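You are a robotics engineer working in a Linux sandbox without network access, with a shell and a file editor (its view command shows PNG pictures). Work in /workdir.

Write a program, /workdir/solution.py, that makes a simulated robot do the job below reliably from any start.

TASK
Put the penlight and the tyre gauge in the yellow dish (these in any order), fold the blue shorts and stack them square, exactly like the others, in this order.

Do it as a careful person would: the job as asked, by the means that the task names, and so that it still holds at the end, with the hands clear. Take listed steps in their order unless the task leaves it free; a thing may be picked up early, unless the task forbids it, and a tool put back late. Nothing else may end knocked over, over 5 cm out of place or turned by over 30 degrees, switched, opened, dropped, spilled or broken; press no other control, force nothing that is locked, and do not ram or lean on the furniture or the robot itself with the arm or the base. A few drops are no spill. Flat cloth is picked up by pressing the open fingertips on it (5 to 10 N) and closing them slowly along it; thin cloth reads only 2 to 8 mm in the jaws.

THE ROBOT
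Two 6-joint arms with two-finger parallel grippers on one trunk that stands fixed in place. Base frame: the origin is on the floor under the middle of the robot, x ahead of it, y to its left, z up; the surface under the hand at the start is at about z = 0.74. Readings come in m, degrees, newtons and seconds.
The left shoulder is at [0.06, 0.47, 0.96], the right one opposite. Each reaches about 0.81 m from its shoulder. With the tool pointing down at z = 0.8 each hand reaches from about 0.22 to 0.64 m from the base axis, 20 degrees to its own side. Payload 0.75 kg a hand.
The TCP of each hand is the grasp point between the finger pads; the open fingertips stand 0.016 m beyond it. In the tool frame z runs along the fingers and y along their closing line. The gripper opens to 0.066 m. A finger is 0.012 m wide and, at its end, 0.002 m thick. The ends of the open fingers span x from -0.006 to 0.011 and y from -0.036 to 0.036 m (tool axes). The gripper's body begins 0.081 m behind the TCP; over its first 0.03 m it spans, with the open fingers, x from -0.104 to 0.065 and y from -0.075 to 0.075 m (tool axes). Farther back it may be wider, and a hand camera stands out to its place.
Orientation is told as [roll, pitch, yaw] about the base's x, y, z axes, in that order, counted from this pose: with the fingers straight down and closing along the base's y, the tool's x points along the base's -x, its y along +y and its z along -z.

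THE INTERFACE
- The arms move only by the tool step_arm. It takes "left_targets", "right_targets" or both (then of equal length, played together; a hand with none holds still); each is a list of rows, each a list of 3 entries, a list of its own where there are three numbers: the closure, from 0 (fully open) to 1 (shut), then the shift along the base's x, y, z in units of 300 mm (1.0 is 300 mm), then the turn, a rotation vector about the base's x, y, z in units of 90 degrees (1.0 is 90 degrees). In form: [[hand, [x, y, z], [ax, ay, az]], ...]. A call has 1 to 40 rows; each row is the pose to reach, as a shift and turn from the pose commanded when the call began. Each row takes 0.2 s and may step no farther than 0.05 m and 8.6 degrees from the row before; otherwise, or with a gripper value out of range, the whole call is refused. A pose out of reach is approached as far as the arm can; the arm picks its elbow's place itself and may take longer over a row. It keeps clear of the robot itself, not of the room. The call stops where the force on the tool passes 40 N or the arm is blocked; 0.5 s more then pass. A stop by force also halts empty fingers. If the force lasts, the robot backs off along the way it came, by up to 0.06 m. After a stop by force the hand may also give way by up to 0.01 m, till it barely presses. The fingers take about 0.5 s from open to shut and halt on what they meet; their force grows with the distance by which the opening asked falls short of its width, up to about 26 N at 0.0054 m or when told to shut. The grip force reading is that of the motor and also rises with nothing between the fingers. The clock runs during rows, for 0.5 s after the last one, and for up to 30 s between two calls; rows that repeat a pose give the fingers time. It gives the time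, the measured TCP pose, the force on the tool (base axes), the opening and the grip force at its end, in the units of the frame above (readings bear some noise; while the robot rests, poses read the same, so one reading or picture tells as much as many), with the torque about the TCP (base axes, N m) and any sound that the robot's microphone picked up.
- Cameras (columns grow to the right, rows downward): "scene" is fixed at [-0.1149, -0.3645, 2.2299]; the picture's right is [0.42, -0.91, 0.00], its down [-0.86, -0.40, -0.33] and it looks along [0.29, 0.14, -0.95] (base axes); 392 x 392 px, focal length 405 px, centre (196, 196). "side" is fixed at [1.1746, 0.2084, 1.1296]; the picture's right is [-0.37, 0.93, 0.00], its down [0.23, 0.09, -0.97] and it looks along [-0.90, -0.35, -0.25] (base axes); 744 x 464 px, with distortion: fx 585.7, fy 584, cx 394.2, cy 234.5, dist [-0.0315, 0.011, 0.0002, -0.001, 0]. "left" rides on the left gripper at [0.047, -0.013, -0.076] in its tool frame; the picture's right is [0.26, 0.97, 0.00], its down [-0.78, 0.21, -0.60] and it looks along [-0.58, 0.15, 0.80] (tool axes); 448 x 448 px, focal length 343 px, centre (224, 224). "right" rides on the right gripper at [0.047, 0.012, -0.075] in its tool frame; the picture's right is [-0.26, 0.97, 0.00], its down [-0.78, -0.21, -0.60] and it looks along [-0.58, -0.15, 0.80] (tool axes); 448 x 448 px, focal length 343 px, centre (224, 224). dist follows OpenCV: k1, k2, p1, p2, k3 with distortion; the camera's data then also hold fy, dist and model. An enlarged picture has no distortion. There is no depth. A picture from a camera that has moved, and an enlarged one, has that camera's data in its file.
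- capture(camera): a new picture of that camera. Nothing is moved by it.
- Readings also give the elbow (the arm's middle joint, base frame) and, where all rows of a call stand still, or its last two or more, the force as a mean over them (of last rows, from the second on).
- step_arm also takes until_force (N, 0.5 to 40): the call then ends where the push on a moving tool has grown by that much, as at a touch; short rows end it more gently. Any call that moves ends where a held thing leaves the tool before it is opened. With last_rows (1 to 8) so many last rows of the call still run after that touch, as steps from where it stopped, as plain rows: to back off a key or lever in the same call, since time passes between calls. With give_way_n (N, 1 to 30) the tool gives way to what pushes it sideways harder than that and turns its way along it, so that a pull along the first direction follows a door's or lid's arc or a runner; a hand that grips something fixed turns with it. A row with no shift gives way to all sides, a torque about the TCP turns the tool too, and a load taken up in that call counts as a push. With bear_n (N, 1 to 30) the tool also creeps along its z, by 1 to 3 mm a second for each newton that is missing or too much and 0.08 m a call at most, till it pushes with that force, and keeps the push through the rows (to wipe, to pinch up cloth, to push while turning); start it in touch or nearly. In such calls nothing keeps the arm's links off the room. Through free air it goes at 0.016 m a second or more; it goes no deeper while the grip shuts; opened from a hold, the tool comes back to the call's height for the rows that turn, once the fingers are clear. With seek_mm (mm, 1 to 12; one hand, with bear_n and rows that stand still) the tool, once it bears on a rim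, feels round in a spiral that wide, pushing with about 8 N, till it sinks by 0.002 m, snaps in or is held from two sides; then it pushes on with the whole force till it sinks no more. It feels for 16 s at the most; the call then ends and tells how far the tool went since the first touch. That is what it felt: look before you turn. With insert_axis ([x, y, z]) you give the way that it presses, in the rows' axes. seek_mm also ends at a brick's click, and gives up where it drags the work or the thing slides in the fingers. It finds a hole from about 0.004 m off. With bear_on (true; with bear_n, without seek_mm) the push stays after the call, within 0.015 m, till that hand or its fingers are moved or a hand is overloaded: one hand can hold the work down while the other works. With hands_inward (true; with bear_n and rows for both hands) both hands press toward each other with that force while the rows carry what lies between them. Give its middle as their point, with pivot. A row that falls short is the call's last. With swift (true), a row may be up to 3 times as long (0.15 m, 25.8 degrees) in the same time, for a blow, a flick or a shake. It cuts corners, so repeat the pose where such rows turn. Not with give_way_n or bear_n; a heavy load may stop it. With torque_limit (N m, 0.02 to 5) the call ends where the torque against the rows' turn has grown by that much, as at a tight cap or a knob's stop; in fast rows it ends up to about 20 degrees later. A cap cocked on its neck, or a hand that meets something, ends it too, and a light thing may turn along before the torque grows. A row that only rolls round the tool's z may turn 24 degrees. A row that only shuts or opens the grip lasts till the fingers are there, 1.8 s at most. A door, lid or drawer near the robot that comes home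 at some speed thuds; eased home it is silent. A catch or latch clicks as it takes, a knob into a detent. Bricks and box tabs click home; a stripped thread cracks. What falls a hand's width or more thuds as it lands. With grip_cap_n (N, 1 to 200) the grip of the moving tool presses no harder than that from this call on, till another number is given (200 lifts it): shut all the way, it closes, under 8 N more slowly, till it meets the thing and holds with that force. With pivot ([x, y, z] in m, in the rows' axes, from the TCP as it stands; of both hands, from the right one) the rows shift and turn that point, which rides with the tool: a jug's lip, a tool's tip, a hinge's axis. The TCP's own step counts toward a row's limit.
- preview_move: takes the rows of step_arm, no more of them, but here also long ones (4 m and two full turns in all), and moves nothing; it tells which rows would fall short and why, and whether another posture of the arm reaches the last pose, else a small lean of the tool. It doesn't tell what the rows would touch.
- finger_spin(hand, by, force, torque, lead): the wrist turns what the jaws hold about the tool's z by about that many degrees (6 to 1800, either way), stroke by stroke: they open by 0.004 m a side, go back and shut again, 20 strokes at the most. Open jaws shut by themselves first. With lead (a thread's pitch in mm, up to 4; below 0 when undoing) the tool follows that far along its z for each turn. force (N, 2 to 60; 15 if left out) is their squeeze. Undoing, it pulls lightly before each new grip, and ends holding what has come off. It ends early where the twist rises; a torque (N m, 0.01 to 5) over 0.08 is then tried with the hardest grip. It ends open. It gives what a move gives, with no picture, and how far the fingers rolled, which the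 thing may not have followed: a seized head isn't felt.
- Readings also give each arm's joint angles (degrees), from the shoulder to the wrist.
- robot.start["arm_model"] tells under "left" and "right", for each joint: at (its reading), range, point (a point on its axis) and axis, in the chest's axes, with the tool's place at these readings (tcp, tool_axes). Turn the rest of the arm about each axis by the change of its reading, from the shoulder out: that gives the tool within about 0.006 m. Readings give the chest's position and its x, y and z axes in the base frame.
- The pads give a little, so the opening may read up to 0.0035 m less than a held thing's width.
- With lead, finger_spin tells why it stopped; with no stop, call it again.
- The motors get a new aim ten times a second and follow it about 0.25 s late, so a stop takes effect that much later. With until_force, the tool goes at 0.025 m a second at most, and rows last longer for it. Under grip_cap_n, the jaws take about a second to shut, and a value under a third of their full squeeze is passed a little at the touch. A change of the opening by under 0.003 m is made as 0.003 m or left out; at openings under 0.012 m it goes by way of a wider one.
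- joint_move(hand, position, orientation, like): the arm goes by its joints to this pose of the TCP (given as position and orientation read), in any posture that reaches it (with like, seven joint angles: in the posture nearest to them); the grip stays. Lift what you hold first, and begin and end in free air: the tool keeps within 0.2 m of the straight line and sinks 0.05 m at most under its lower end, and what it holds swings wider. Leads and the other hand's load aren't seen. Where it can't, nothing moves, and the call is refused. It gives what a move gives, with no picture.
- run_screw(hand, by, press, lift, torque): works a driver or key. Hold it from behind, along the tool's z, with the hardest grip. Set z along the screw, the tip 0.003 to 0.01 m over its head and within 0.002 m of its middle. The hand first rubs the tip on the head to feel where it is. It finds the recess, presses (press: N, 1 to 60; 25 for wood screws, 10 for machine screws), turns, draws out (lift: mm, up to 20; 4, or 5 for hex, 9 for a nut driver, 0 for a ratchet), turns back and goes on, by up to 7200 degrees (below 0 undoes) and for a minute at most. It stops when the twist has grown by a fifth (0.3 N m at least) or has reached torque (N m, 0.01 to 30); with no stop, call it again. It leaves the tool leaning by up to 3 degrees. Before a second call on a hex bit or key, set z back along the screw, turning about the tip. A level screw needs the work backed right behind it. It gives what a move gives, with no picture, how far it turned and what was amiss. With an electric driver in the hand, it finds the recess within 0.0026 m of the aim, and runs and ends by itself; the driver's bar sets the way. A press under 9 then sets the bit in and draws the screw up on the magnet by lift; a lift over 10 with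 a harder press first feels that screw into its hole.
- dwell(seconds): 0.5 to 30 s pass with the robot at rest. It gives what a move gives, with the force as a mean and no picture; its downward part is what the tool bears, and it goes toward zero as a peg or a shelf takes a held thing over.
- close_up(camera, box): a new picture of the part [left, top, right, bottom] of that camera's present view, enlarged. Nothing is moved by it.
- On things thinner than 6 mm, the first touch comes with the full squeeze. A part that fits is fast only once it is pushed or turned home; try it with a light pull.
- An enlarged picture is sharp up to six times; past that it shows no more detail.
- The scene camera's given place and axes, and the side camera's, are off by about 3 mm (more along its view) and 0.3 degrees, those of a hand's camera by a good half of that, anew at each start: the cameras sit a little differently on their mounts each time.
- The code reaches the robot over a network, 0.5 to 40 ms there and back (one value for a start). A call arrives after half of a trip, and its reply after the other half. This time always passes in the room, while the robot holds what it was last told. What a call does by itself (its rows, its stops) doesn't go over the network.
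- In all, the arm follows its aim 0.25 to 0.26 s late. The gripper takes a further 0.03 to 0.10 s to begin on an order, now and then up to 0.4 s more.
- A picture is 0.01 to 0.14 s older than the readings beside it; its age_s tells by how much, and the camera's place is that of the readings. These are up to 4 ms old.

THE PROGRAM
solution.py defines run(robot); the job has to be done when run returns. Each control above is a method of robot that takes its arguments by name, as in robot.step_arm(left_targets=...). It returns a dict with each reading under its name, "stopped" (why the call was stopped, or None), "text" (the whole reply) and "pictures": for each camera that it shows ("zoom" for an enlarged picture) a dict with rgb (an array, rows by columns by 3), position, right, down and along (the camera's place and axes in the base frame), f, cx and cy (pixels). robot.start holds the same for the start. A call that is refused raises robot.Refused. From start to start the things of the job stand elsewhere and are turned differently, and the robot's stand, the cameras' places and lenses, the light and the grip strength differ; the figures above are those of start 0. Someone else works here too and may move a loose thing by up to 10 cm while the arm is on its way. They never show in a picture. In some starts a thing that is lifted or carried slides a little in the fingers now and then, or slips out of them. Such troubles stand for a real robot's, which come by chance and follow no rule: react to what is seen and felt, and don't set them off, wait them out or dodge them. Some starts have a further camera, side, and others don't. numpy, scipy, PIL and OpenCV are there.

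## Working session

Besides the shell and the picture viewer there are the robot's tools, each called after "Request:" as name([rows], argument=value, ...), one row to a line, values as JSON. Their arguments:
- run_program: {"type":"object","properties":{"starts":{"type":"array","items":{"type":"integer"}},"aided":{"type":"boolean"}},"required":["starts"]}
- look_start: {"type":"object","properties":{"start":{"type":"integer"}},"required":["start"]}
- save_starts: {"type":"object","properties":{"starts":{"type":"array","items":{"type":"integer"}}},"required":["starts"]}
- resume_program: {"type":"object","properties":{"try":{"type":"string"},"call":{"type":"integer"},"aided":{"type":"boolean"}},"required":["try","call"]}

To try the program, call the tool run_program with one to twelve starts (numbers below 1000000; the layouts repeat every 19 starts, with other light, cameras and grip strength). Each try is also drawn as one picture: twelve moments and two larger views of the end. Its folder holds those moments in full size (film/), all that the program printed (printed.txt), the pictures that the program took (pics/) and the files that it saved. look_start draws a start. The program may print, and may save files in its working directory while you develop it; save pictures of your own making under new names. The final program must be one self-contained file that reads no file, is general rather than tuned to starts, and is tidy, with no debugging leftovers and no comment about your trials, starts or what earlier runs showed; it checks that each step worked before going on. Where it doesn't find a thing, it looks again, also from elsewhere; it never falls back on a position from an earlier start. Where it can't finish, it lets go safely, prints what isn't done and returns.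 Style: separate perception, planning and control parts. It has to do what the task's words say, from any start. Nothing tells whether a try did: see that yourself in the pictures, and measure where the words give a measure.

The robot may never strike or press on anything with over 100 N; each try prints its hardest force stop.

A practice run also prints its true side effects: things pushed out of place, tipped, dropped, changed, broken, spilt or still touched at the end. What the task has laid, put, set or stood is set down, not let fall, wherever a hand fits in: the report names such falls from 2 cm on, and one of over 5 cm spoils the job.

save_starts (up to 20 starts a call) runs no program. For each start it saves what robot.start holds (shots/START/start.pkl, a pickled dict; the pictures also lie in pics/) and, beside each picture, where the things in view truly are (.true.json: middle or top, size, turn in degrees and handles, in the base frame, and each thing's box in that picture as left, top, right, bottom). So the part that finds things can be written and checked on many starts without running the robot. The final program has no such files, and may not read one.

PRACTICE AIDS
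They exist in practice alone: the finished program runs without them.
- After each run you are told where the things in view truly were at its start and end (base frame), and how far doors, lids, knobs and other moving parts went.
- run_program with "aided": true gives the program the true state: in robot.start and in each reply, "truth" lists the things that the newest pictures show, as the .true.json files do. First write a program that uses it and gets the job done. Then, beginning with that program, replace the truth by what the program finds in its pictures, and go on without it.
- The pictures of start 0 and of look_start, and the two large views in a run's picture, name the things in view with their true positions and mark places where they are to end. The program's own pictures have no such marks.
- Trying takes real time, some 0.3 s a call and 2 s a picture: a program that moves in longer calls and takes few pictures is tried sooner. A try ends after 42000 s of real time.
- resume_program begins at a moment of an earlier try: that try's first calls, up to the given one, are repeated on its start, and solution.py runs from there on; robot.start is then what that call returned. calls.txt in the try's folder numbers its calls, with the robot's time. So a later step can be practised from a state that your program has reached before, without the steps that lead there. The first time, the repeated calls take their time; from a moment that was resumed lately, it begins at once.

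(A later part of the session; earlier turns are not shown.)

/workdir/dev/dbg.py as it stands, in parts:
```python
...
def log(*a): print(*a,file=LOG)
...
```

View /workdir/view/a1.png

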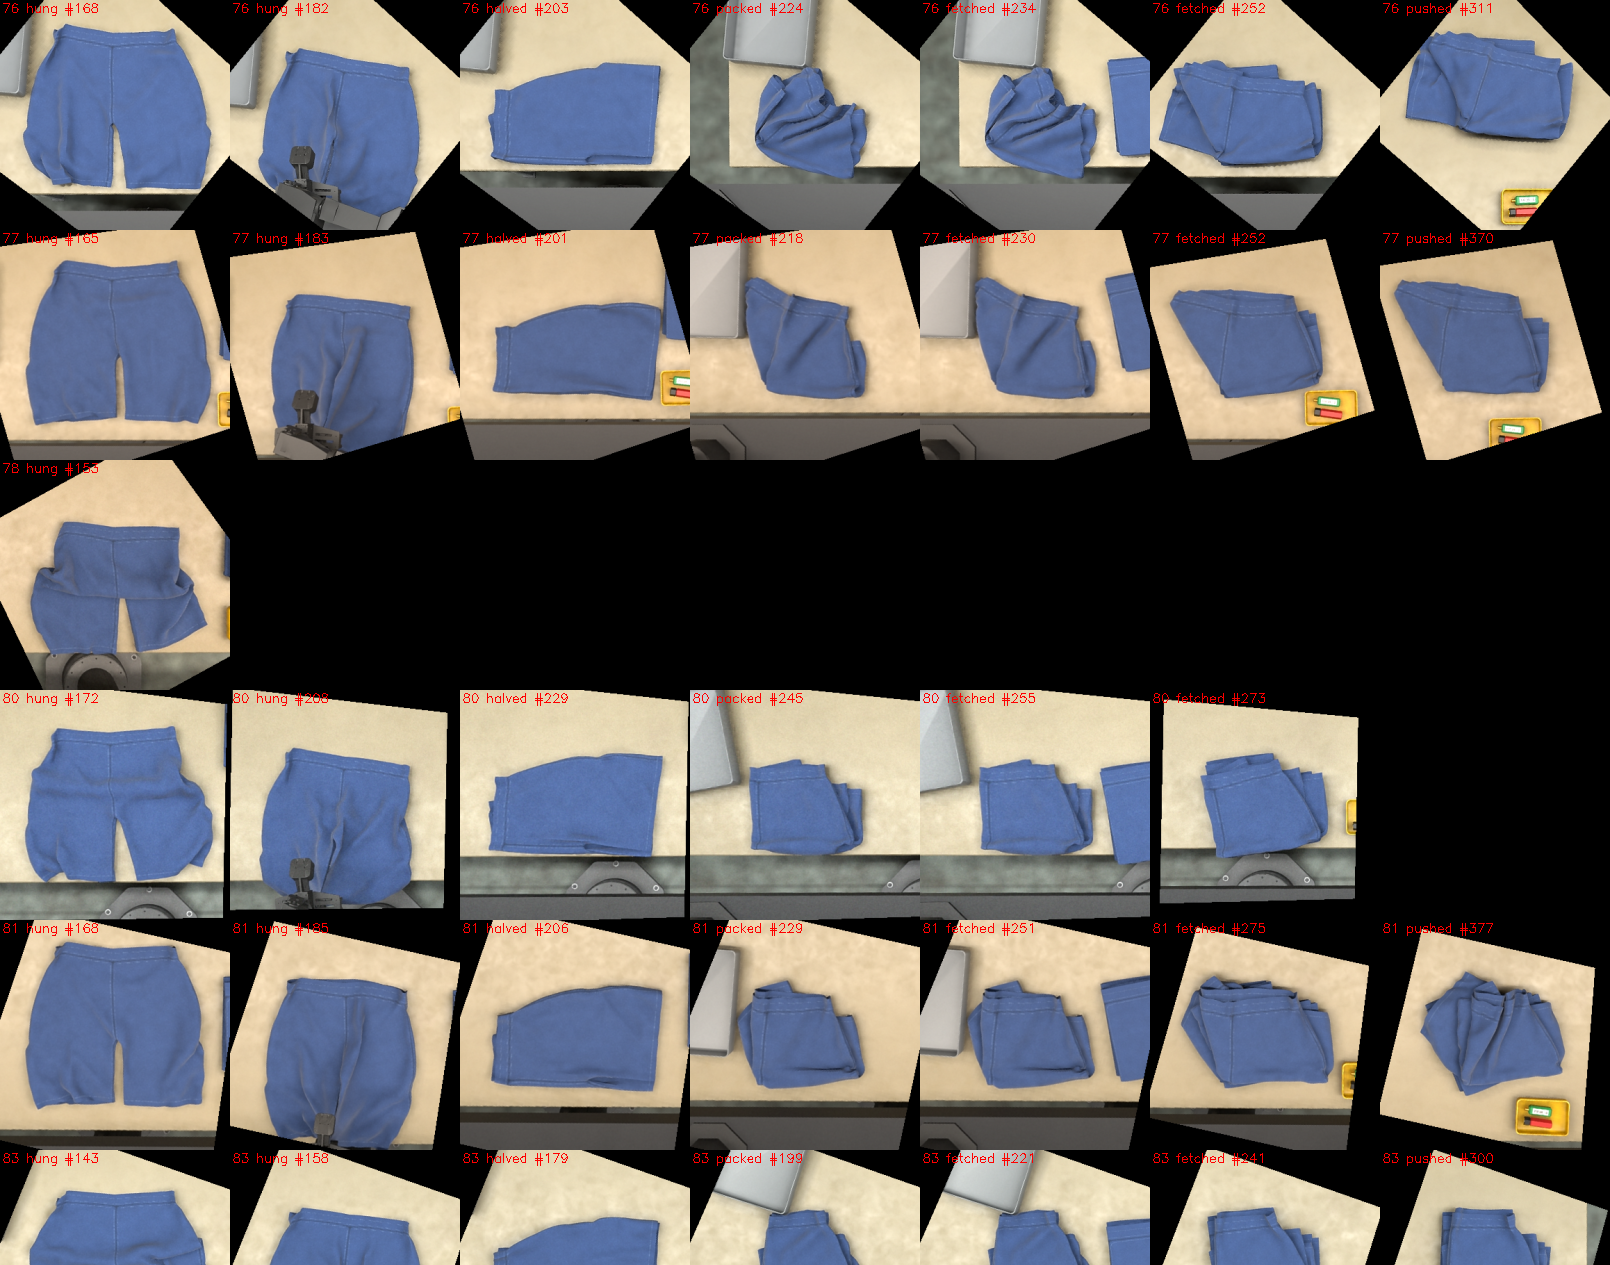

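View /workdir/view/a2.png

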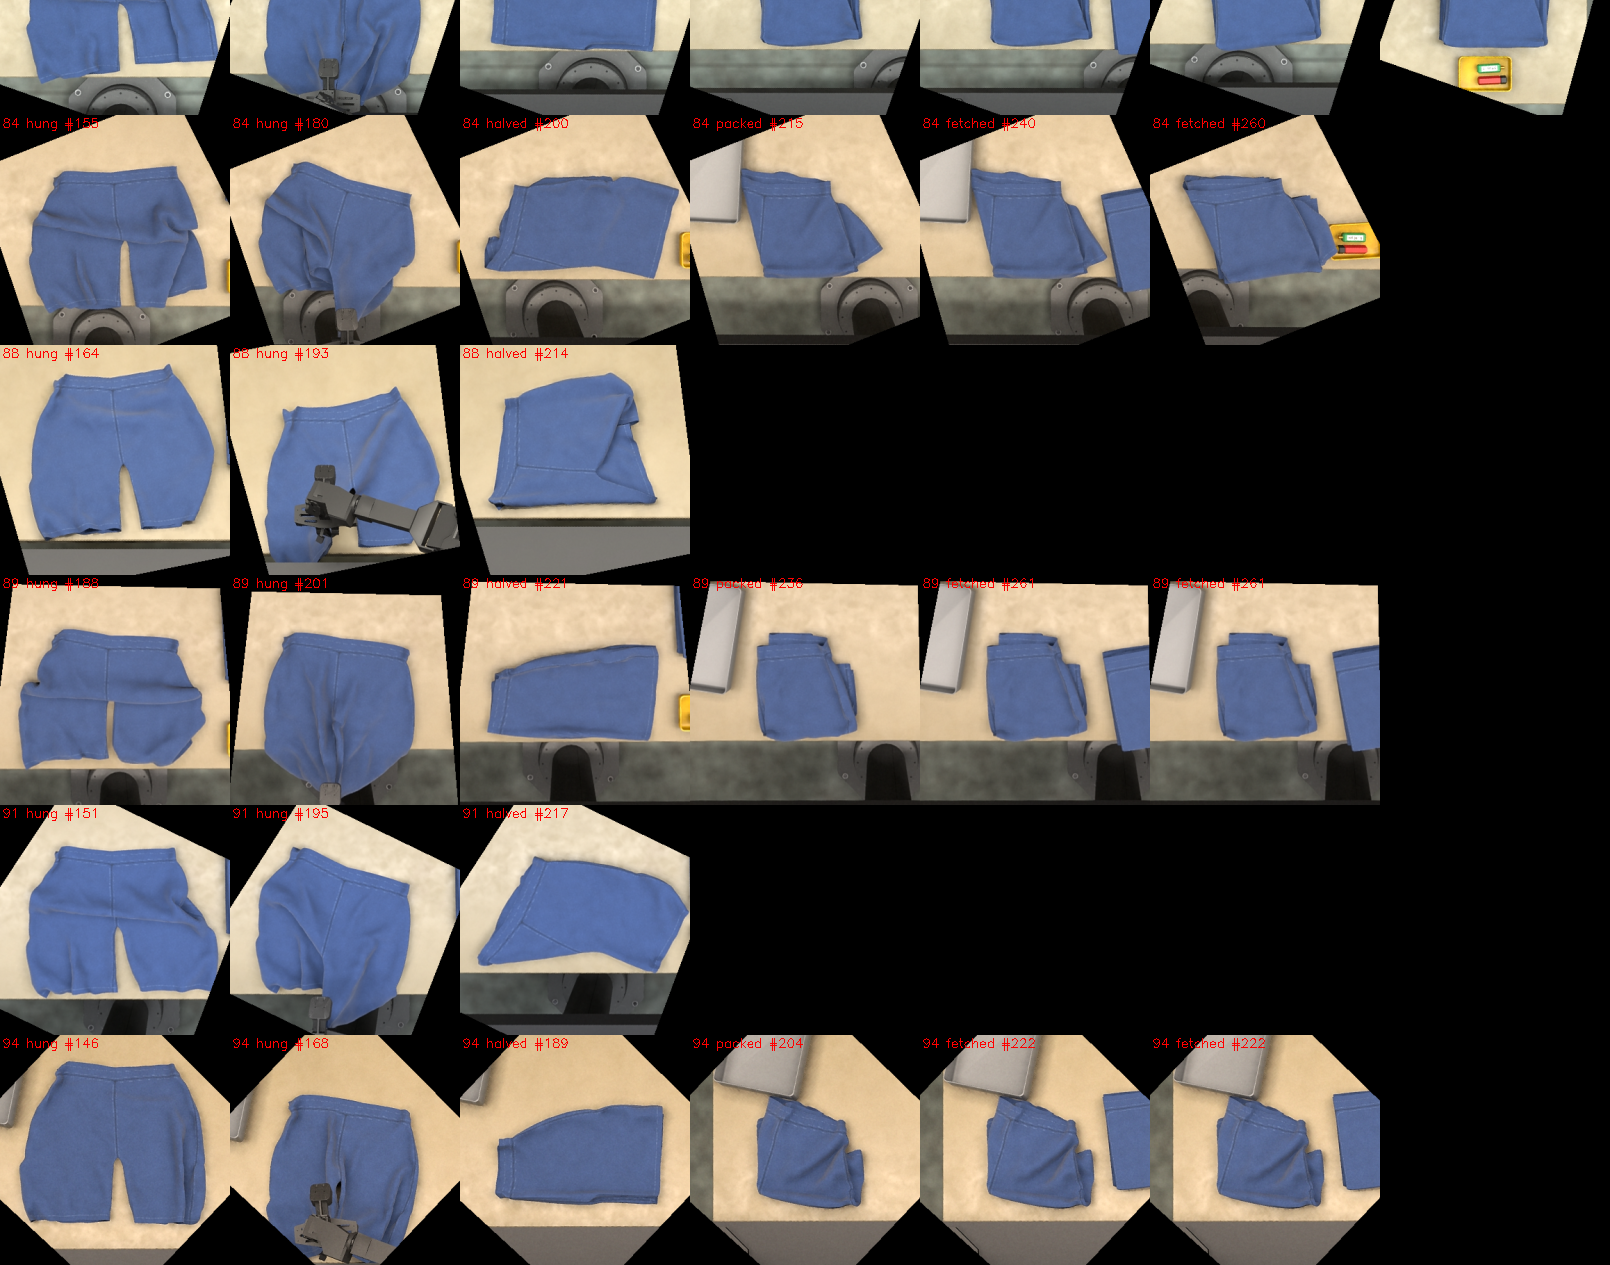

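```bash
cd /workdir/runs && for s in 76 77 83; do echo == $s; sed -n '/STAGE halved/,/STAGE packed/p' 025_start$s/log.txt | cut -c1-260 | sed 's/ rt[0-9]*//'; done
```

```text
== 76
STAGE halved
#203 close_up scene cloth [[0.469, -0.208, 0.742], [0.524, -0.247, 0.754], [0.457, 0.22, 0.76], [0.385, 0.244, 0.754]] neck [0.288, 0.227, 0.762] open 0.51 top 0.775
   = fit_garment (F([0.272 0.239] -92.9), 0.005)
#204 [296.9] hover<fold_across | l [ 0.271 -0.015  0.813] e[-2  3  0] F[-1  1  2] o0.0561 g0 y-3 t8 | r [ 0.499 -0.033  0.814] e[-3 -4  1] F[ 0 -1  1] o0.0558 g0 y-3 t16
#205 [298.4] press<pinch | l [ 0.273 -0.019  0.761] e[-1  0  8] F[1 0 7] o0.0561 g0 y-3 t9 | r [ 0.504 -0.028  0.759] e[ 0 -2 11] F[-1  0  6] o0.0561 g0 y-3 t17
#206 [299.1] press<pinch | l [ 0.274 -0.02   0.76 ] e[ 0  0 12] F[-1  2 13] o0.0564 g1 y-3 t9 | r [ 0.505 -0.027  0.759] e[ 1  0 18] F[-3 -3 11] o0.0561 g1 y-3 t17
#207 [301.2] shut<pinch | l [ 0.275 -0.02   0.76 ] e[ 1  0 12] F[ 1  2 11] o0.0041 g33 y-3 t9 | r [ 0.506 -0.025  0.759] e[ 2  2 18] F[ 0 -1 12] o0.0041 g26 y-3 t18
#208 [303.8] pinch<fold_across | l [ 0.27  -0.011  0.79 ] e[ -3   6 -18] F[ 1 -3 -2] o0.0564 g0 y-3 t8 | r [ 0.496 -0.034  0.782] e[ -6  -5 -25] F[ 6  6 -1] o0.0561 g0 y-3 t15
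#209 [305.9] press<pinch | l [ 0.285 -0.022  0.76 ] e[-1  1 11] F[-2  1 14] o0.0554 g0 y-3 t9 | r [ 0.496 -0.025  0.76 ] e[ 1  0 14] F[-1  0  9] o0.0558 g0 y-3 t17
#210 [306.6] press<pinch | r [ 0.497 -0.024  0.759] e[ 3  1 21] F[-6 -7 15] o0.0558 g0 y-3 t17
#211 [307.3] press<pinch | l [ 0.285 -0.022  0.76 ] e[-1  1 14] F[-4  5 13] o0.0558 g0 y-3 t9
#212 [309.4] shut<pinch | l [ 0.288 -0.023  0.76 ] e[ 2  0 14] F[ 0  2 11] o0.0048 g33 y-3 t9 | r [ 0.499 -0.02   0.759] e[ 4  5 21] F[ 1  2 16] o0.0048 g33 y-3 t18
#213 [310.6] pinch<fold_across | l [ 0.284 -0.013  0.764] e[ -5  10 -21] F[ 1  0 -2] o0.0044 g33 y-3 t8 | r [ 0.493 -0.024  0.775] e[-6 -5 -9] F[-5 -3  0] o0.0037 g32 y-3 t15
#214 [314.7] fold_across<main | l [0.48  0.082 1.075] e[-1  1 -5] F[-7  5 -6] o0.0044 g32 y-90 t18 | r [ 0.482 -0.128  1.081] e[1 0 1] F[-6 -4 -4] o0.0037 g31 y-89 t15
#215 [315.5] stretch<fold_across | l [0.483 0.087 1.055] e[  2  -6 -24] F[ 8 -7  2] o0.0044 g33 y-90 t17 | r [ 0.483 -0.134  1.062] e[  2   7 -18] F[4 6 1] o0.0037 g31 y-89 t13
#216 [316.2] stretch<fold_across | l [0.477 0.091 1.057] e[ -4 -14 -23] F[  6 -13   2] o0.0044 g33 y-91 t17 | r [ 0.478 -0.138  1.062] e[ -3  15 -19] F[ 6 12  1] o0.0037 g32 y-89 t13
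#217 [316.9] stretch<fold_across | l [0.477 0.091 1.056] e[ -4 -10 -23] F[-2 -4 -4] o0.0044 g33 y-91 t17 | r [ 0.478 -0.137  1.064] e[ -3  11 -16] F[-2  4 -3] o0.0037 g32 y-89 t13
#218 [319.7] lay<lay_inwards | l [0.701 0.133 1.061] e[ -3  -1 -14] F[-8  3 -3] o0.0044 g33 y-91 t57 | r [ 0.699 -0.093  1.069] e[-5  1 -6] F[-6 -4 -2] o0.0037 g32 y-91 t68
#219 [324.1] lay<lay_inwards | l [0.306 0.133 0.772] e[ 1 -2  2] F[ 3 -6  1] o0.0044 g33 y-90 t1 | r [ 0.305 -0.095  0.771] e[0 0 1] F[2 6 2] o0.0037 g32 y-90 t1
#220 [326.2] fold_across<main | l [0.275 0.345 0.772] e[-1 -4  2] F[ 4 -6 -2] o0.0044 g33 y-86 t2 | r [0.291 0.117 0.774] e[-4 -4  4] F[-3 -4  1] o0.0034 g32 y-85 t14
#221 [328.1] release<fold_across | l [0.274 0.345 0.772] e[-2 -4  2] F[-1  0  0] o0.0445 g0 y-86 t2 | r [0.292 0.116 0.772] e[-4 -5  2] F[-3 -8  0] o0.0449 g0 y-85 t13
#222 [329.0] withdraw<release | l [0.268 0.352 0.848] e[-8  4 -2] F[-1  0 -3] o0.0445 g0 y-85 t2 | r [0.289 0.103 0.825] e[ -3  -3 -23] F[3 7 0] o0.0452 g0 y-85 t12
#223 [335.2] park<fold_across | l [0.109 0.728 1.   ] e[-1 -2  0] F[ 0 -2 -2] o0.0445 g0 y45 t2 | r [ 0.113 -0.732  1.003] e[ 3 -2  3] F[ 1 -4  1] o0.0452 g0 y-45 t2
STAGE packed Frame(origin=array([0.286, 0.235]), angle=5.0)
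== 77
STAGE halved
#201 close_up scene cloth [[0.488, -0.245, 0.742], [0.496, -0.243, 0.756], [0.442, 0.218, 0.785], [0.422, 0.227, 0.75]] neck [0.281, 0.229, 0.748] open 0.47 top 0.785
   = fit_garment (F([0.263 0.233] -93.8), 0.006)
#202 [266.7] hover<fold_across | l [ 0.275 -0.033  0.813] e[0 5 0] F[0 2 1] o0.0561 g0 y-4 t12 | r [ 0.48  -0.053  0.83 ] e[-2 -2 17] F[2 1 1] o0.0563 g0 y-4 t8
#203 [268.2] press<pinch | l [ 0.277 -0.04   0.762] e[ 2  1 10] F[ 0  3 11] o0.0561 g0 y-4 t13 | r [ 0.482 -0.053  0.766] e[-2 -2 16] F[1 2 1] o0.0563 g0 y-4 t9
#204 [269.1] press<pinch | r [ 0.483 -0.052  0.76 ] e[ 0 -1 22] F[-2 -2  8] o0.0559 g1 y-4 t9
#205 [269.8] press<pinch | r [ 0.483 -0.051  0.76 ] e[ 0 -1 27] F[-4 -4 13] o0.0554 g1 y-4 t9
#206 [272.2] shut<pinch | l [ 0.277 -0.042  0.762] e[ 2 -1 10] F[ 1  0 12] o0.0106 g19 y-4 t13 | r [ 0.485 -0.049  0.761] e[ 1  1 27] F[-2 -1 14] o0.0106 g21 y-4 t10
#207 [273.3] pinch<fold_across | l [ 0.273 -0.032  0.764] e[ -4  10 -23] F[ 0 -1 -1] o0.0099 g17 y-4 t12 | r [ 0.475 -0.057  0.77 ] e[ -9  -8 -16] F[-1  0 -2] o0.0099 g19 y-3 t7
#208 [277.4] fold_across<main | l [0.471 0.056 1.074] e[-1 -1 -6] F[-5  4 -5] o0.0048 g22 y-89 t24 | r [ 0.474 -0.146  1.091] e[ 2  1 11] F[-5 -6 -4] o0.004 g6 y-90 t10
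#209 [278.1] stretch<fold_across | l [0.473 0.062 1.05 ] e[  2  -7 -29] F[ 6 -7  1] o0.0048 g22 y-90 t22 | r [ 0.475 -0.152  1.076] e[ 4  6 -5] F[7 6 2] o0.004 g6 y-90 t8
#210 [278.9] stretch<fold_across | l [0.467 0.068 1.052] e[ -4 -13 -26] F[  6 -10   1] o0.0048 g22 y-90 t23 | r [ 0.471 -0.157  1.077] e[-1 13 -5] F[ 6 10  1] o0.004 g7 y-89 t8
#211 [279.6] stretch<fold_across | l [0.468 0.068 1.055] e[ -3  -9 -23] F[-1 -4 -4] o0.0048 g22 y-90 t23 | r [ 0.471 -0.157  1.077] e[-1  9 -5] F[-1  4 -3] o0.004 g7 y-89 t8
#212 [282.6] lay<lay_inwards | l [0.7   0.131 1.061] e[ -3  -2 -14] F[-7  3 -4] o0.0048 g22 y-91 t58 | r [ 0.702 -0.091  1.078] e[0 3 3] F[-8 -4 -3] o0.004 g6 y-91 t69
#213 [286.9] lay<lay_inwards | l [0.301 0.13  0.772] e[ 1 -3  2] F[ 3 -9  4] o0.0048 g22 y-90 t1 | r [ 0.298 -0.095  0.778] e[-2 -2  8] F[ 3 10 -1] o0.004 g7 y-90 t2
#214 [289.1] fold_across<main | l [0.268 0.344 0.772] e[-2 -4  2] F[ 5 -7  0] o0.0048 g22 y-86 t1 | r [0.285 0.119 0.783] e[-5 -3 13] F[-4 -5  0] o0.004 g7 y-85 t14
#215 [291.4] release<fold_across | l [0.268 0.343 0.772] e[-2 -5  2] F[ 0 -1  0] o0.0447 g0 y-86 t1 | r [0.286 0.117 0.781] e[-4 -5 11] F[-3 -8  1] o0.0455 g0 y-85 t14
#216 [292.3] withdraw<release | l [0.264 0.35  0.845] e[-6  3 -5] F[ 0  0 -3] o0.0449 g0 y-85 t2 | r [0.283 0.104 0.837] e[ -2  -3 -11] F[ 3  9 -1] o0.0455 g0 y-85 t12
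#217 [298.5] park<fold_across | l [0.109 0.728 0.998] e[-1 -2 -2] F[-1  0 -2] o0.0449 g0 y45 t1 | r [ 0.114 -0.732  1.015] e[ 4 -2 15] F[ 1 -4  0] o0.0455 g0 y-45 t2
STAGE packed Frame(origin=array([0.28 , 0.235]), angle=5.0)
== 83
STAGE halved
#179 close_up scene cloth [[0.55, -0.242, 0.743], [0.554, -0.235, 0.756], [0.462, 0.233, 0.772], [0.473, 0.221, 0.747]] neck [0.309, 0.23, 0.748] open 0.48 top 0.782
   = fit_garment (F([0.303 0.234] -93.4), 0.004)
#180 [237.2] hover<fold_across | l [ 0.307 -0.029  0.811] e[-1  4 -1] F[-2  5  0] o0.056 g0 y-3 t12 | r [ 0.521 -0.052  0.816] e[-3 -6  4] F[-6 -8  1] o0.0566 g0 y-3 t20
#181 [239.2] press<pinch | l [ 0.31  -0.035  0.761] e[1 1 9] F[ 0  2 10] o0.056 g0 y-4 t13 | r [ 0.525 -0.044  0.763] e[ 0 -3 15] F[-5 -5  9] o0.0557 g0 y-3 t21
#182 [239.9] press<pinch | r [ 0.526 -0.043  0.763] e[ 1 -2 20] F[-7 -8 12] o0.056 g0 y-3 t21
#183 [242.2] shut<pinch | l [ 0.312 -0.036  0.762] e[ 3  0 10] F[ 1 -1 13] o0.0077 g26 y-4 t13 | r [ 0.527 -0.041  0.764] e[ 2  1 20] F[-4 -3 12] o0.0032 g34 y-3 t21
#184 [244.5] pinch<fold_across | r [ 0.518 -0.051  0.786] e[ -5  -5 -21] F[ 6  6 -2] o0.0563 g0 y-3 t19
#185 [246.6] press<pinch | r [ 0.517 -0.043  0.764] e[ 2 -1 19] F[-5 -4 11] o0.0563 g0 y-3 t21
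#186 [247.3] press<pinch | r [ 0.518 -0.042  0.763] e[ 2  0 23] F[-4 -4 12] o0.0566 g0 y-3 t21
#187 [248.5] press<pinch | r [ 0.519 -0.041  0.763] e[ 4  1 27] F[-9 -7 17] o0.0557 g2 y-3 t21
#188 [250.8] shut<pinch | r [ 0.52  -0.04   0.763] e[ 5  2 26] F[-4 -6 15] o0.0045 g33 y-3 t22
#189 [251.9] pinch<fold_across | l [ 0.307 -0.027  0.763] e[ -5   9 -23] F[ 0  0 -2] o0.0058 g30 y-4 t12 | r [ 0.513 -0.046  0.771] e[ -8  -6 -17] F[-3 -2 -1] o0.0045 g33 y-3 t19
#190 [256.1] fold_across<main | l [0.51  0.064 1.075] e[-1  0 -5] F[-5  4 -4] o0.0058 g31 y-90 t29 | r [ 0.517 -0.139  1.063] e[  6   4 -17] F[6 6 2] o0.0045 g33 y-90 t19
#191 [256.8] stretch<fold_across | l [0.512 0.069 1.052] e[  2  -7 -28] F[ 6 -8  2] o0.0058 g30 y-90 t27 | r [ 0.513 -0.148  1.063] e[  2   8 -16] F[7 7 2] o0.0045 g33 y-90 t18
#192 [257.5] stretch<fold_across | l [0.512 0.069 1.056] e[  2  -3 -25] F[-2  0 -3] o0.0058 g30 y-90 t27 | r [ 0.513 -0.147  1.067] e[  2   4 -13] F[-3 -2 -5] o0.0045 g33 y-90 t19
#193 [260.3] lay<lay_inwards | l [0.699 0.127 1.065] e[ -1  -2 -10] F[-8  3 -2] o0.0058 g30 y-91 t58 | r [ 0.699 -0.086  1.069] e[-1  2 -6] F[-8 -5 -3] o0.0045 g33 y-91 t68
#194 [264.4] lay<lay_inwards | l [0.353 0.126 0.772] e[ 3 -2  2] F[ 6 -4  8] o0.0058 g30 y-90 t5 | r [ 0.351 -0.089  0.773] e[ 1 -1  3] F[5 6 2] o0.0042 g33 y-90 t2
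#195 [266.6] fold_across<main | l [0.322 0.339 0.772] e[ 1 -4  2] F[ 3 -6  4] o0.0058 g30 y-85 t1 | r [0.335 0.123 0.775] e[-4 -4  5] F[-5 -5  2] o0.0042 g33 y-85 t24
#196 [268.0] release<fold_across | l [0.321 0.344 0.772] e[0 2 2] F[ 1 -1 -1] o0.0445 g0 y-85 t1 | r [0.335 0.124 0.774] e[-4 -3  4] F[ 2  3 -1] o0.0451 g0 y-85 t24
#197 [268.9] withdraw<release | l [0.316 0.347 0.846] e[-5  4 -4] F[ 0  0 -1] o0.0445 g0 y-85 t2 | r [0.327 0.1   0.825] e[ -6  -2 -19] F[ 3  7 -2] o0.0451 g0 y-85 t22
#198 [275.0] park<fold_across | l [0.111 0.728 0.995] e[ 1 -2 -5] F[ 0  1 -4] o0.0445 g0 y45 t2 | r [ 0.111 -0.732  1.006] e[ 1 -2  6] F[ 1 -4  1] o0.0451 g0 y-45 t2
STAGE packed Frame(origin=array([0.33 , 0.235]), angle=5.0)
```

```bash
cd /workdir/runs && for s in 76 77 80 81 83 84 89 94; do echo == $s $(ls 025_start$s/film | tr '\n' ' '); sed -n '/STAGE halved/,/STAGE packed/p' 025_start$s/log.txt | grep -E "close_up|pinch<fold|lay<lay|release<" | cut -c1-190 | sed 's/ rt[0-9]*//; s/ e\[[^]]*\] F\[[^]]*\]//g' | grep -v "^$" | awk 'NR==1{print} /lay<|release/{printf "%s ",$2} /pinch</{l=$0} END{print ""; print l}'; sed -n '/STAGE packed/,$p' 025_start$s/log.txt | grep -m1 "cloth \["; done
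```

```text
== 76 00_0s.png 01_16s.png 02_40s.png 03_80s.png 04_104s.png 05_131s.png 06_171s.png 07_242s.png 08_335s.png 09_438s.png 10_479s.png 11_513s.png
#203 close_up scene cloth [[0.469, -0.208, 0.742], [0.524, -0.247, 0.754], [0.457, 0.22, 0.76], [0.385, 0.244, 0.754]] neck [0.288, 0.227, 0.762] open 0.51 top 0.775
[319.7] [324.1] [328.1] 
#213 [310.6] pinch<fold_across | l [ 0.284 -0.013  0.764] o0.0044 g33 y-3 t8 | r [ 0.493 -0.024  0.775] o0.0037 g32 y-3 t15
#224 close_up scene cloth [[0.505, 0.225, 0.743], [0.392, 0.073, 0.754], [0.405, 0.093, 0.761], [0.499, 0.193, 0.758]] neck [0.409, 0.179, 0.769] open 0.29 top 0.799
== 77 00_0s.png 01_11s.png 02_52s.png 03_89s.png 04_114s.png 05_142s.png 06_182s.png 07_267s.png 08_382s.png 09_475s.png 10_560s.png 11_583s.png
#201 close_up scene cloth [[0.488, -0.245, 0.742], [0.496, -0.243, 0.756], [0.442, 0.218, 0.785], [0.422, 0.227, 0.75]] neck [0.281, 0.229, 0.748] open 0.47 top 0.785
[282.6] [286.9] [291.4] 
#207 [273.3] pinch<fold_across | l [ 0.273 -0.032  0.764] o0.0099 g17 y-4 t12 | r [ 0.475 -0.057  0.77 ] o0.0099 g19 y-3 t7
#218 close_up scene cloth [[0.457, 0.349, 0.741], [0.378, 0.108, 0.742], [0.487, 0.121, 0.768], [0.57, 0.393, 0.741]] neck [0.521, 0.274, 0.757] open 0.36 top 0.786
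== 80 00_0s.png 01_6s.png 02_30s.png 03_54s.png 04_80s.png 05_105s.png 06_125s.png 07_153s.png 08_192s.png 09_239s.png 10_316s.png 11_382s.png
#229 close_up scene cloth [[0.537, -0.224, 0.741], [0.555, -0.252, 0.746], [0.506, 0.218, 0.765], [0.429, 0.241, 0.755]] neck [0.337, 0.228, 0.751] open 0.52 top 0.768
[315.6] [319.8] [323.0] 
#235 [306.8] pinch<fold_across | l [ 0.303 -0.008  0.766] o0.0069 g16 y-5 t24 | r [ 0.531 -0.038  0.765] o0.0042 g23 y6 t22
#245 close_up scene cloth [[0.486, 0.12, 0.755], [0.467, 0.082, 0.748], [0.539, 0.182, 0.76], [0.554, 0.264, 0.752]] neck [0.531, 0.357, 0.751] open 0.3 top 0.784
== 81 00_0s.png 01_11s.png 02_37s.png 03_75s.png 04_113s.png 05_142s.png 06_177s.png 07_255s.png 08_358s.png 09_470s.png 10_521s.png 11_546s.png
#206 close_up scene cloth [[0.493, -0.239, 0.741], [0.518, -0.253, 0.754], [0.446, 0.213, 0.768], [0.383, 0.232, 0.753]] neck [0.289, 0.232, 0.752] open 0.52 top 0.773
[285.3] [289.6] [292.8] 
#217 [274.8] pinch<fold_across | l [ 0.267 -0.032  0.771] o0.0053 g29 y-3 t4 | r [ 0.484 -0.039  0.775] o0.0067 g26 y-3 t14
#229 close_up scene cloth [[0.454, 0.334, 0.741], [0.433, 0.103, 0.753], [0.483, 0.163, 0.765], [0.531, 0.288, 0.754]] neck [0.502, 0.321, 0.761] open 0.34 top 0.783
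== 83 00_0s.png 01_11s.png 02_35s.png 03_71s.png 04_97s.png 05_123s.png 06_139s.png 07_204s.png 08_258s.png 09_365s.png 10_434s.png 11_451s.png
#179 close_up scene cloth [[0.55, -0.242, 0.743], [0.554, -0.235, 0.756], [0.462, 0.233, 0.772], [0.473, 0.221, 0.747]] neck [0.309, 0.23, 0.748] open 0.48 top 0.782
[260.3] [264.4] [268.0] 
#189 [251.9] pinch<fold_across | l [ 0.307 -0.027  0.763] o0.0058 g30 y-4 t12 | r [ 0.513 -0.046  0.771] o0.0045 g33 y-3 t19
#199 close_up scene cloth [[0.506, 0.133, 0.743], [0.441, 0.143, 0.741], [0.582, 0.193, 0.774], [0.574, 0.183, 0.748]] neck [0.575, 0.331, 0.778] open 0.29 top 0.787
== 84 00_0s.png 01_11s.png 02_37s.png 03_75s.png 04_105s.png 05_134s.png 06_161s.png 07_231s.png 08_332s.png 09_438s.png 10_490s.png 11_553s.png
#200 close_up scene cloth [[0.536, -0.044, 0.741], [0.593, -0.288, 0.754], [0.602, 0.178, 0.755], [0.443, 0.248, 0.758]] neck [0.446, 0.221, 0.768] open 0.52 top 0.775
[292.8] [296.7] [301.0] 
#205 [284.4] pinch<fold_across | l [ 0.389 -0.041  0.77 ] o0.008 g27 y-14 t34 | r [ 0.596 -0.086  0.777] o0.0077 g13 y-3 t27
#215 close_up scene cloth [[0.415, 0.025, 0.755], [0.495, 0.089, 0.741], [0.609, 0.179, 0.763], [0.595, 0.38, 0.746]] neck [0.63, 0.334, 0.766] open 0.37 top 0.782
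== 89 00_0s.png 01_3s.png 02_41s.png 03_65s.png 04_90s.png 05_116s.png 06_138s.png 07_171s.png 08_214s.png 09_268s.png 10_373s.png 11_436s.png
#221 close_up scene cloth [[0.594, -0.233, 0.741], [0.58, -0.238, 0.752], [0.524, 0.214, 0.792], [0.515, 0.227, 0.749]] neck [0.385, 0.243, 0.752] open 0.47 top 0.792
[344.5] [348.6] [353.2] 
#225 [335.6] pinch<fold_across | l [ 0.354 -0.02   0.773] o0.0043 g28 y-6 t44 | r [ 0.553 -0.037  0.769] o0.007 g23 y5 t27
#236 close_up scene cloth [[0.555, 0.128, 0.747], [0.532, 0.135, 0.741], [0.611, 0.195, 0.783], [0.618, 0.226, 0.744]] neck [0.64, 0.327, 0.753] open 0.31 top 0.785
== 94 00_0s.png 01_5s.png 02_22s.png 03_49s.png 04_73s.png 05_96s.png 06_117s.png 07_137s.png 08_173s.png 09_218s.png 10_276s.png 11_336s.png
#189 close_up scene cloth [[0.494, -0.25, 0.742], [0.522, -0.247, 0.755], [0.426, 0.211, 0.782], [0.422, 0.211, 0.752]] neck [0.27, 0.226, 0.755] open 0.49 top 0.785
[261.1] [265.5] [269.3] 
#194 [252.2] pinch<fold_across | l [ 0.258 -0.033  0.765] o0.0044 g26 y-3 t5 | r [ 0.475 -0.059  0.767] o0.0083 g26 y-3 t7
#204 close_up scene cloth [[0.44, 0.331, 0.742], [0.384, 0.102, 0.742], [0.464, 0.134, 0.741], [0.512, 0.244, 0.746]] neck [0.512, 0.284, 0.781] open 0.32 top 0.792
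```

```bash
cd /workdir/runs && cat > /workdir/dev/lg.sh <<'EOF'
#!/bin/bash
# lg.sh RUN_startS from to [width]
sed -n "/$2/,/$3/p" /workdir/runs/$1/log.txt | sed 's/ rt[0-9]*//; s/\[ */[/g; s/  */ /g; s/0\.\([0-9]\)/.\1/g; s/^\(#[0-9]*\) \[[0-9.]*\]/\1/; s/ *\]/]/g' | cut -c1-${4:-200}
EOF
chmod +x /workdir/dev/lg.sh; for s in 78 88 91; do echo == $s; /workdir/dev/lg.sh 025_start$s "STAGE hung" "draw_waist\|Traceback" | grep -v "^#[0-9]* \(lay\|release\|withdraw\|park\)" | head -42; done
```

```text
== 78
STAGE hung
#149 close_up scene cloth [[.356, .209, .742], [.416, -.203, .742], [.689, -.129, .787], [.692, .168, .75]] neck [.671, .007, .742] open .6 top .811
 = inner_hem_corners [[.344, -.034], [.336, .02]]
#153 close_up scene cloth [[.356, .209, .742], [.416, -.203, .742], [.695, -.154, .75], [.693, .169, .747]] neck [.671, .006, .742] open .61 top .808
 = inner_hem_corners [[.344, -.034], [.336, .02]]
#154 hover<take_hems | r [.356 -.009 .831] e[-2 -2 10] F[0 1 1] o.066 g0 y8 t2
#155 capture right
 = inner_hem_corners [[.347, -.033], [.334, .021]]
#156 press<take_hems | r [.358 -.006 .761] e[-2 -1 12] F[-1 -1 4] o.066 g0 y8 t2
#157 press<take_hems | r [.36 -.004 .761] e[0 1 20] F[-2 -2 12] o.066 g1 y8 t2
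#158 take_hems<take_centre_line | r [.362 -.005 .76] e[2 0 18] F[-2 -5 9] o.025 g0 y8 t2
#159 take_hems<take_centre_line | r [.353 -.013 .768] e[-3 -7 -14] F[4 4 -2] o.0248 g0 y8 t2
#160 take_hems<take_centre_line | r [.357 -.008 .798] e[-5 -8 -16] F[1 0 -2] o.0248 g0 y8 t2
#161 hover<take_hems | r [.354 -.011 .807] e[-4 -5 -13] F[4 6 -1] o.0656 g0 y1 t2
#162 capture right
 = inner_hem_corners [[.342, -.014], [.356, .018]]
#163 press<take_hems | r [.367 .004 .762] e[-4 -2 13] F[2 1 2] o.0656 g0 y0 t2
#164 press<take_hems | r [.368 .006 .761] e[-3 0 22] F[-3 -4 13] o.066 g1 y0 t2
#165 take_hems<take_centre_line | r [.37 .007 .76] e[-1 1 21] F[-1 0 16] o.0428 g0 y0 t2
#166 take_hems<take_centre_line | r [.363 -.007 .765] e[-5 -8 -14] F[4 5 -2] o.0428 g0 y1 t2
#167 take_hems<take_centre_line | r [.367 0. .794] e[-6 -9 -20] F[0 0 -2] o.0428 g0 y1 t2
#168 hover<take_hems | r [.363 -.005 .804] e[-4 -7 -16] F[4 7 -2] o.0658 g0 y1 t2
#169 capture right
 = inner_hem_corners [[.34, -.009], [.333, .018]]
#170 press<take_hems | r [.357 .007 .761] e[-2 -2 12] F[0 1 3] o.0658 g0 y0 t2
#171 press<take_hems | r [.358 .009 .761] e[-1 -1 22] F[-2 -3 14] o.066 g1 y0 t2
#172 take_hems<take_centre_line | r [.359 .009 .761] e[0 -1 21] F[-2 -4 12] o.0456 g1 y0 t2
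#173 take_hems<take_centre_line | r [.35 -.003 .765] e[-4 -8 -14] F[4 5 -2] o.0456 g0 y0 t1
#174 take_hems<take_centre_line | r [.353 .002 .796] e[-6 -10 -18] F[0 0 -2] o.0456 g0 y0 t2
#175 hover<take_hems | r [.35 -.002 .807] e[-5 -7 -13] F[4 7 -2] o.066 g0 y0 t2
#176 capture right
 = inner_hem_corners [[.339, -.006], [.333, .018]]
#177 press<take_hems | r [.356 .009 .762] e[-2 -2 13] F[0 2 1] o.066 g0 y0 t1
#178 press<take_hems | r [.357 .011 .761] e[-1 0 23] F[-2 -3 13] o.066 g0 y0 t2
#179 take_hems<take_centre_line | r [.359 .011 .761] e[1 0 23] F[-4 -7 13] o.0488 g1 y0 t2
#180 take_hems<take_centre_line | r [.35 -.003 .764] e[-3 -7 -13] F[3 5 -1] o.0484 g0 y0 t2
#181 take_hems<take_centre_line | r [.352 .002 .796] e[-4 -10 -17] F[0 0 -1] o.0484 g0 y0 t2
#182 hover<take_hems | r [.35 -.002 .807] e[-4 -8 -13] F[4 6 -1] o.066 g0 y0 t2
#183 capture right
 = inner_hem_corners [[.337, -.006], [.333, .018]]
#184 press<take_hems | r [.354 .009 .762] e[-3 -2 13] F[0 1 3] o.066 g0 y0 t2
#185 press<take_hems | r [.355 .011 .761] e[-2 -1 21] F[-2 -3 13] o.066 g0 y0 t2
== 88
STAGE hung
#160 close_up scene cloth [[.227, .162, .756], [.327, -.242, .741], [.707, -.184, .776], [.687, .124, .744]] neck [.678, -.033, .742] open .84 top .787
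 = inner_hem_corners [[.27, -.1], [.266, -.044]]
#164 close_up scene cloth [[.227, .162, .756], [.327, -.242, .741], [.719, -.192, .752], [.683, .129, .742]] neck [.678, -.033, .741] open .84 top .77
 = inner_hem_corners [[.272, -.1], [.266, -.044]]
#165 hover<take_hems | r [.287 -.076 .839] e[0 -4 19] F[-1 0 2] o.0661 g0 y6 t1
#166 capture right
 = inner_hem_corners [[.267, -.103], [.257, -.047]]
#167 press<take_hems | r [.281 -.074 .773] e[1 -2 21] F[0 1 2] o.0661 g0 y6 t1
#168 press<take_hems | r [.28 -.075 .766] e[0 -2 21] F[2 1 2] o.0661 g0 y6 t1
#169 press<take_hems | r [.28 -.075 .758] e[0 -2 20] F[1 0 3] o.0661 g0 y6 t1
#170 press<take_hems | r [.281 -.074 .756] e[1 -1 25] F[0 -2 13] o.0661 g0 y5 t1
#171 take_hems<take_centre_line | r [.281 -.073 .756] e[1 0 25] F[1 -1 13] o.0239 g1 y6 t2
#172 take_hems<take_centre_line | r [.277 -.08 .777] e[-2 -4 2] F[2 3 -2] o.0234 g0 y6 t0
#173 take_hems<take_centre_line | r [.276 -.08 .797] e[-6 -9 -1] F[0 -1 -2] o.0234 g0 y6 t1
#174 hover<take_hems | r [.276 -.083 .82] e[-4 -8 0] F[0 -1 -3] o.0661 g0 y0 t1
#175 capture right
 = inner_hem_corners [[.258, -.083], [.258, -.053]]
#176 press<take_hems | r [.28 -.064 .773] e[0 -1 21] F[1 2 1] o.0661 g0 y-0 t1
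#177 press<take_hems | r [.279 -.064 .765] e[0 -2 21] F[1 0 1] o.0661 g0 y-0 t1
#178 press<take_hems | r [.279 -.064 .757] e[0 -2 21] F[2 -1 2] o.0661 g0 y-0 t1
#179 press<take_hems | r [.28 -.063 .757] e[1 -1 28] F[-2 -3 14] o.0661 g0 y-0 t2
#180 take_hems<take_centre_line | r [.28 -.063 .756] e[1 0 27] F[0 -2 13] o.0427 g1 y-0 t2
#181 take_hems<take_centre_line | r [.273 -.075 .776] e[-2 -7 3] F[1 3 -1] o.0452 g0 y-0 t1
#182 take_hems<take_centre_line | r [.274 -.071 .795] e[-4 -10 -1] F[0 0 -2] o.0452 g0 y-0 t1
#183 hover<take_hems | r [.274 -.071 .822] e[-2 -3 2] F[2 4 -2] o.0661 g0 y-0 t0
#184 capture right
 = inner_hem_corners [[.258, -.074], [.261, -.058]]
#185 press<pinch | r [.278 -.064 .773] e[-1 -1 21] F[1 1 2] o.0661 g0 y-0 t1
#186 press<pinch | r [.278 -.064 .765] e[-1 -1 21] F[1 2 2] o.0661 g0 y-0 t1
#187 press<pinch | r [.278 -.065 .757] e[-1 -1 21] F[0 1 2] o.0661 g0 y-0 t1
#188 press<pinch | r [.279 -.064 .757] e[0 0 27] F[-2 -2 14] o.0661 g0 y-0 t2
#189 shut<pinch | r [.28 -.061 .756] e[1 2 27] F[0 -1 9] o.0034 g4 y0 t2
#190 tighten<pinch | r [.28 -.061 .756] e[1 2 27] F[0 0 11] o.0034 g4 y0 t2
#191 pinch<take_hems | r [.275 -.071 .78] e[-6 -10 -1] F[-1 -2 -2] o.0029 g3 y0 t1
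#192 draw_waist_near<take_centre_line | r [.239 -.007 .886] e[-1 -7 -4] F[0 -1 -2] o.0029 g3 y0 t2
== 91
STAGE hung
#147 close_up scene cloth [[.299, .17, .748], [.316, -.289, .742], [.709, -.174, .779], [.708, .139, .743]] neck [.682, -.03, .742] open .78 top .796
 = inner_hem_corners [[.304, -.08], [.302, -.018]]
#151 close_up scene cloth [[.299, .17, .748], [.316, -.289, .742], [.719, -.189, .749], [.708, .138, .741]] neck [.682, -.029, .741] open .78 top .794
 = inner_hem_corners [[.304, -.08], [.302, -.018]]
#152 hover<take_hems | r [.32 -.054 .839] e[-1 -5 19] F[-1 -1 2] o.0659 g0 y2 t1
#153 capture right
 = inner_hem_corners [[.319, -.087], [.309, -.022]]
#154 press<take_hems | r [.332 -.053 .77] e[-1 -3 19] F[2 1 1] o.0659 g0 y2 t1
#155 press<take_hems | r [.332 -.053 .761] e[0 -3 19] F[0 1 2] o.0659 g0 y2 t1
#156 press<take_hems | r [.332 -.053 .756] e[0 -2 22] F[0 0 8] o.0659 g0 y2 t1
#157 press<take_hems | r [.333 -.052 .756] e[0 -2 26] F[-1 -3 13] o.0659 g0 y2 t2
#158 take_hems<take_centre_line | r [.333 -.052 .754] e[1 -2 24] F[0 -2 11] o.0251 g0 y2 t2
#159 take_hems<take_centre_line | r [.327 -.06 .773] e[-4 -7 -3] F[3 4 -1] o.0248 g0 y2 t1
#160 take_hems<take_centre_line | r [.329 -.058 .795] e[-7 -11 -8] F[0 -1 -2] o.0248 g0 y2 t2
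#161 hover<take_hems | r [.327 -.06 .817] e[-5 -6 -3] F[3 3 -1] o.0656 g0 y0 t1
#162 capture right
 = inner_hem_corners [[.315, -.07], [.303, -.023]]
#163 press<take_hems | r [.33 -.045 .769] e[0 -3 18] F[1 2 2] o.0656 g0 y0 t1
#164 press<take_hems | r [.33 -.046 .761] e[0 -3 18] F[1 0 1] o.0656 g0 y0 t1
#165 press<take_hems | r [.331 -.045 .756] e[0 -2 23] F[0 -1 9] o.0658 g0 y-0 t1
#166 press<take_hems | r [.331 -.044 .756] e[1 -2 26] F[-1 -2 13] o.0659 g1 y-0 t2
#167 take_hems<take_centre_line | r [.331 -.045 .755] e[1 -2 24] F[0 -3 12] o.0269 g1 y-0 t1
#168 take_hems<take_centre_line | r [.323 -.052 .772] e[-3 -7 -3] F[4 5 -2] o.0266 g0 y-0 t1
#169 take_hems<take_centre_line | r [.324 -.051 .796] e[-6 -11 -7] F[-1 -1 -2] o.0266 g0 y-0 t2
#170 hover<take_hems | r [.325 -.051 .818] e[-2 -5 -2] F[3 4 -2] o.0656 g0 y-0 t1
#171 capture right
 = inner_hem_corners [[.313, -.058], [.305, -.026]]
#172 press<take_hems | r [.329 -.042 .77] e[1 -4 19] F[1 1 2] o.0656 g0 y-0 t1
#173 press<take_hems | r [.329 -.042 .761] e[0 -4 18] F[0 1 1] o.0654 g0 y-0 t1
#174 press<take_hems | r [.329 -.041 .757] e[1 -2 24] F[-1 0 11] o.0658 g0 y-0 t1
#175 take_hems<take_centre_line | r [.33 -.04 .756] e[1 -2 23] F[1 -1 12] o.0414 g0 y-0 t1
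#176 take_hems<take_centre_line | r [.324 -.048 .773] e[-2 -8 -3] F[4 5 -1] o.0414 g0 y-0 t1
#177 take_hems<take_centre_line | r [.323 -.046 .795] e[-6 -13 -8] F[-1 -1 -2] o.0414 g0 y-0 t2
#178 hover<take_hems | r [.323 -.049 .817] e[-4 -7 -3] F[1 2 -1] o.0654 g0 y0 t1
#179 capture right
 = inner_hem_corners [[.312, -.05], [.304, -.028]]
#180 press<take_hems | r [.329 -.037 .77] e[1 -4 19] F[1 2 2] o.0654 g0 y0 t1
#181 press<take_hems | r [.329 -.037 .76] e[0 -4 19] F[1 2 2] o.0654 g0 y0 t1
#182 press<take_hems | r [.329 -.036 .756] e[0 -3 23] F[-2 -1 10] o.0658 g0 y-0 t1
#183 take_hems<take_centre_line | r [.329 -.036 .756] e[0 -3 23] F[0 -2 8] o.0515 g0 y-0 t1
#184 take_hems<take_centre_line | r [.323 -.044 .773] e[-2 -8 -4] F[2 5 -2] o.0518 g0 y-0 t1
```

```bash
cd /workdir/runs && for s in 76 77 83 85 94; do echo $s $(grep -A1 "^STAGE" 025_start$s/log.txt | grep -v "^--" | awk '/STAGE/{printf "%s:",$2}' ) ; awk '/^STAGE/{printf "%s@%s/%s ",$2,t,r} /^#[0-9]+ \[/{t=$2;r=$3} END{print t,r}' 025_start$s/log.txt | tr -d '[]'; done; nproc; cd /workdir; python3 dev/stages.py 025_start78,025_start84,025_start88,025_start91,025_start77 260 6 hung:right:0 hung:right:1 hung:right:2 hung:right:3 hung:right:4 hung:right:5
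```

```text
76 room:corner:hung:line:halved:packed:fetched:stacked:push:pushed:
room@104.3/rt88 corner@123.7/rt202 hung@221.5/rt1099 line@268.8/rt1348 halved@291.1/rt1493 packed@335.2/rt1834 fetched@353.3/rt1853 stacked@388.0/rt2709 push@388.0/rt2709 pushed@478.1/rt3519 513.4 rt3547
77 room:corner:hung:line:halved:packed:fetched:stacked:push:pushed:
room@113.9/rt107 corner@141.7/rt168 hung@183.8/rt638 line@240.6/rt1095 halved@260.9/rt1232 packed@298.5/rt1518 fetched@316.7/rt1537 stacked@371.3/rt2401 push@371.3/rt2401 pushed@569.0/rt3662 583.4 rt3675
83 room:corner:hung:line:halved:packed:fetched:stacked:push:pushed:
room@104.3/rt88 corner@122.7/rt197 hung@159.5/rt548 line@208.9/rt892 halved@231.1/rt1094 packed@275.0/rt1468 fetched@308.2/rt1498 stacked@344.7/rt1772 push@344.7/rt1772 pushed@434.2/rt2077 450.7 rt2093
85 room:corner:
room@127.0/rt101 corner@156.1/rt170 302.2 rt1473
94 room:corner:hung:line:halved:packed:fetched:
room@110.4/rt94 corner@128.7/rt207 hung@164.7/rt587 line@219.4/rt998 halved@239.9/rt1159 packed@276.3/rt1435 fetched@310.3/rt1471 336.3 rt1677
2
```

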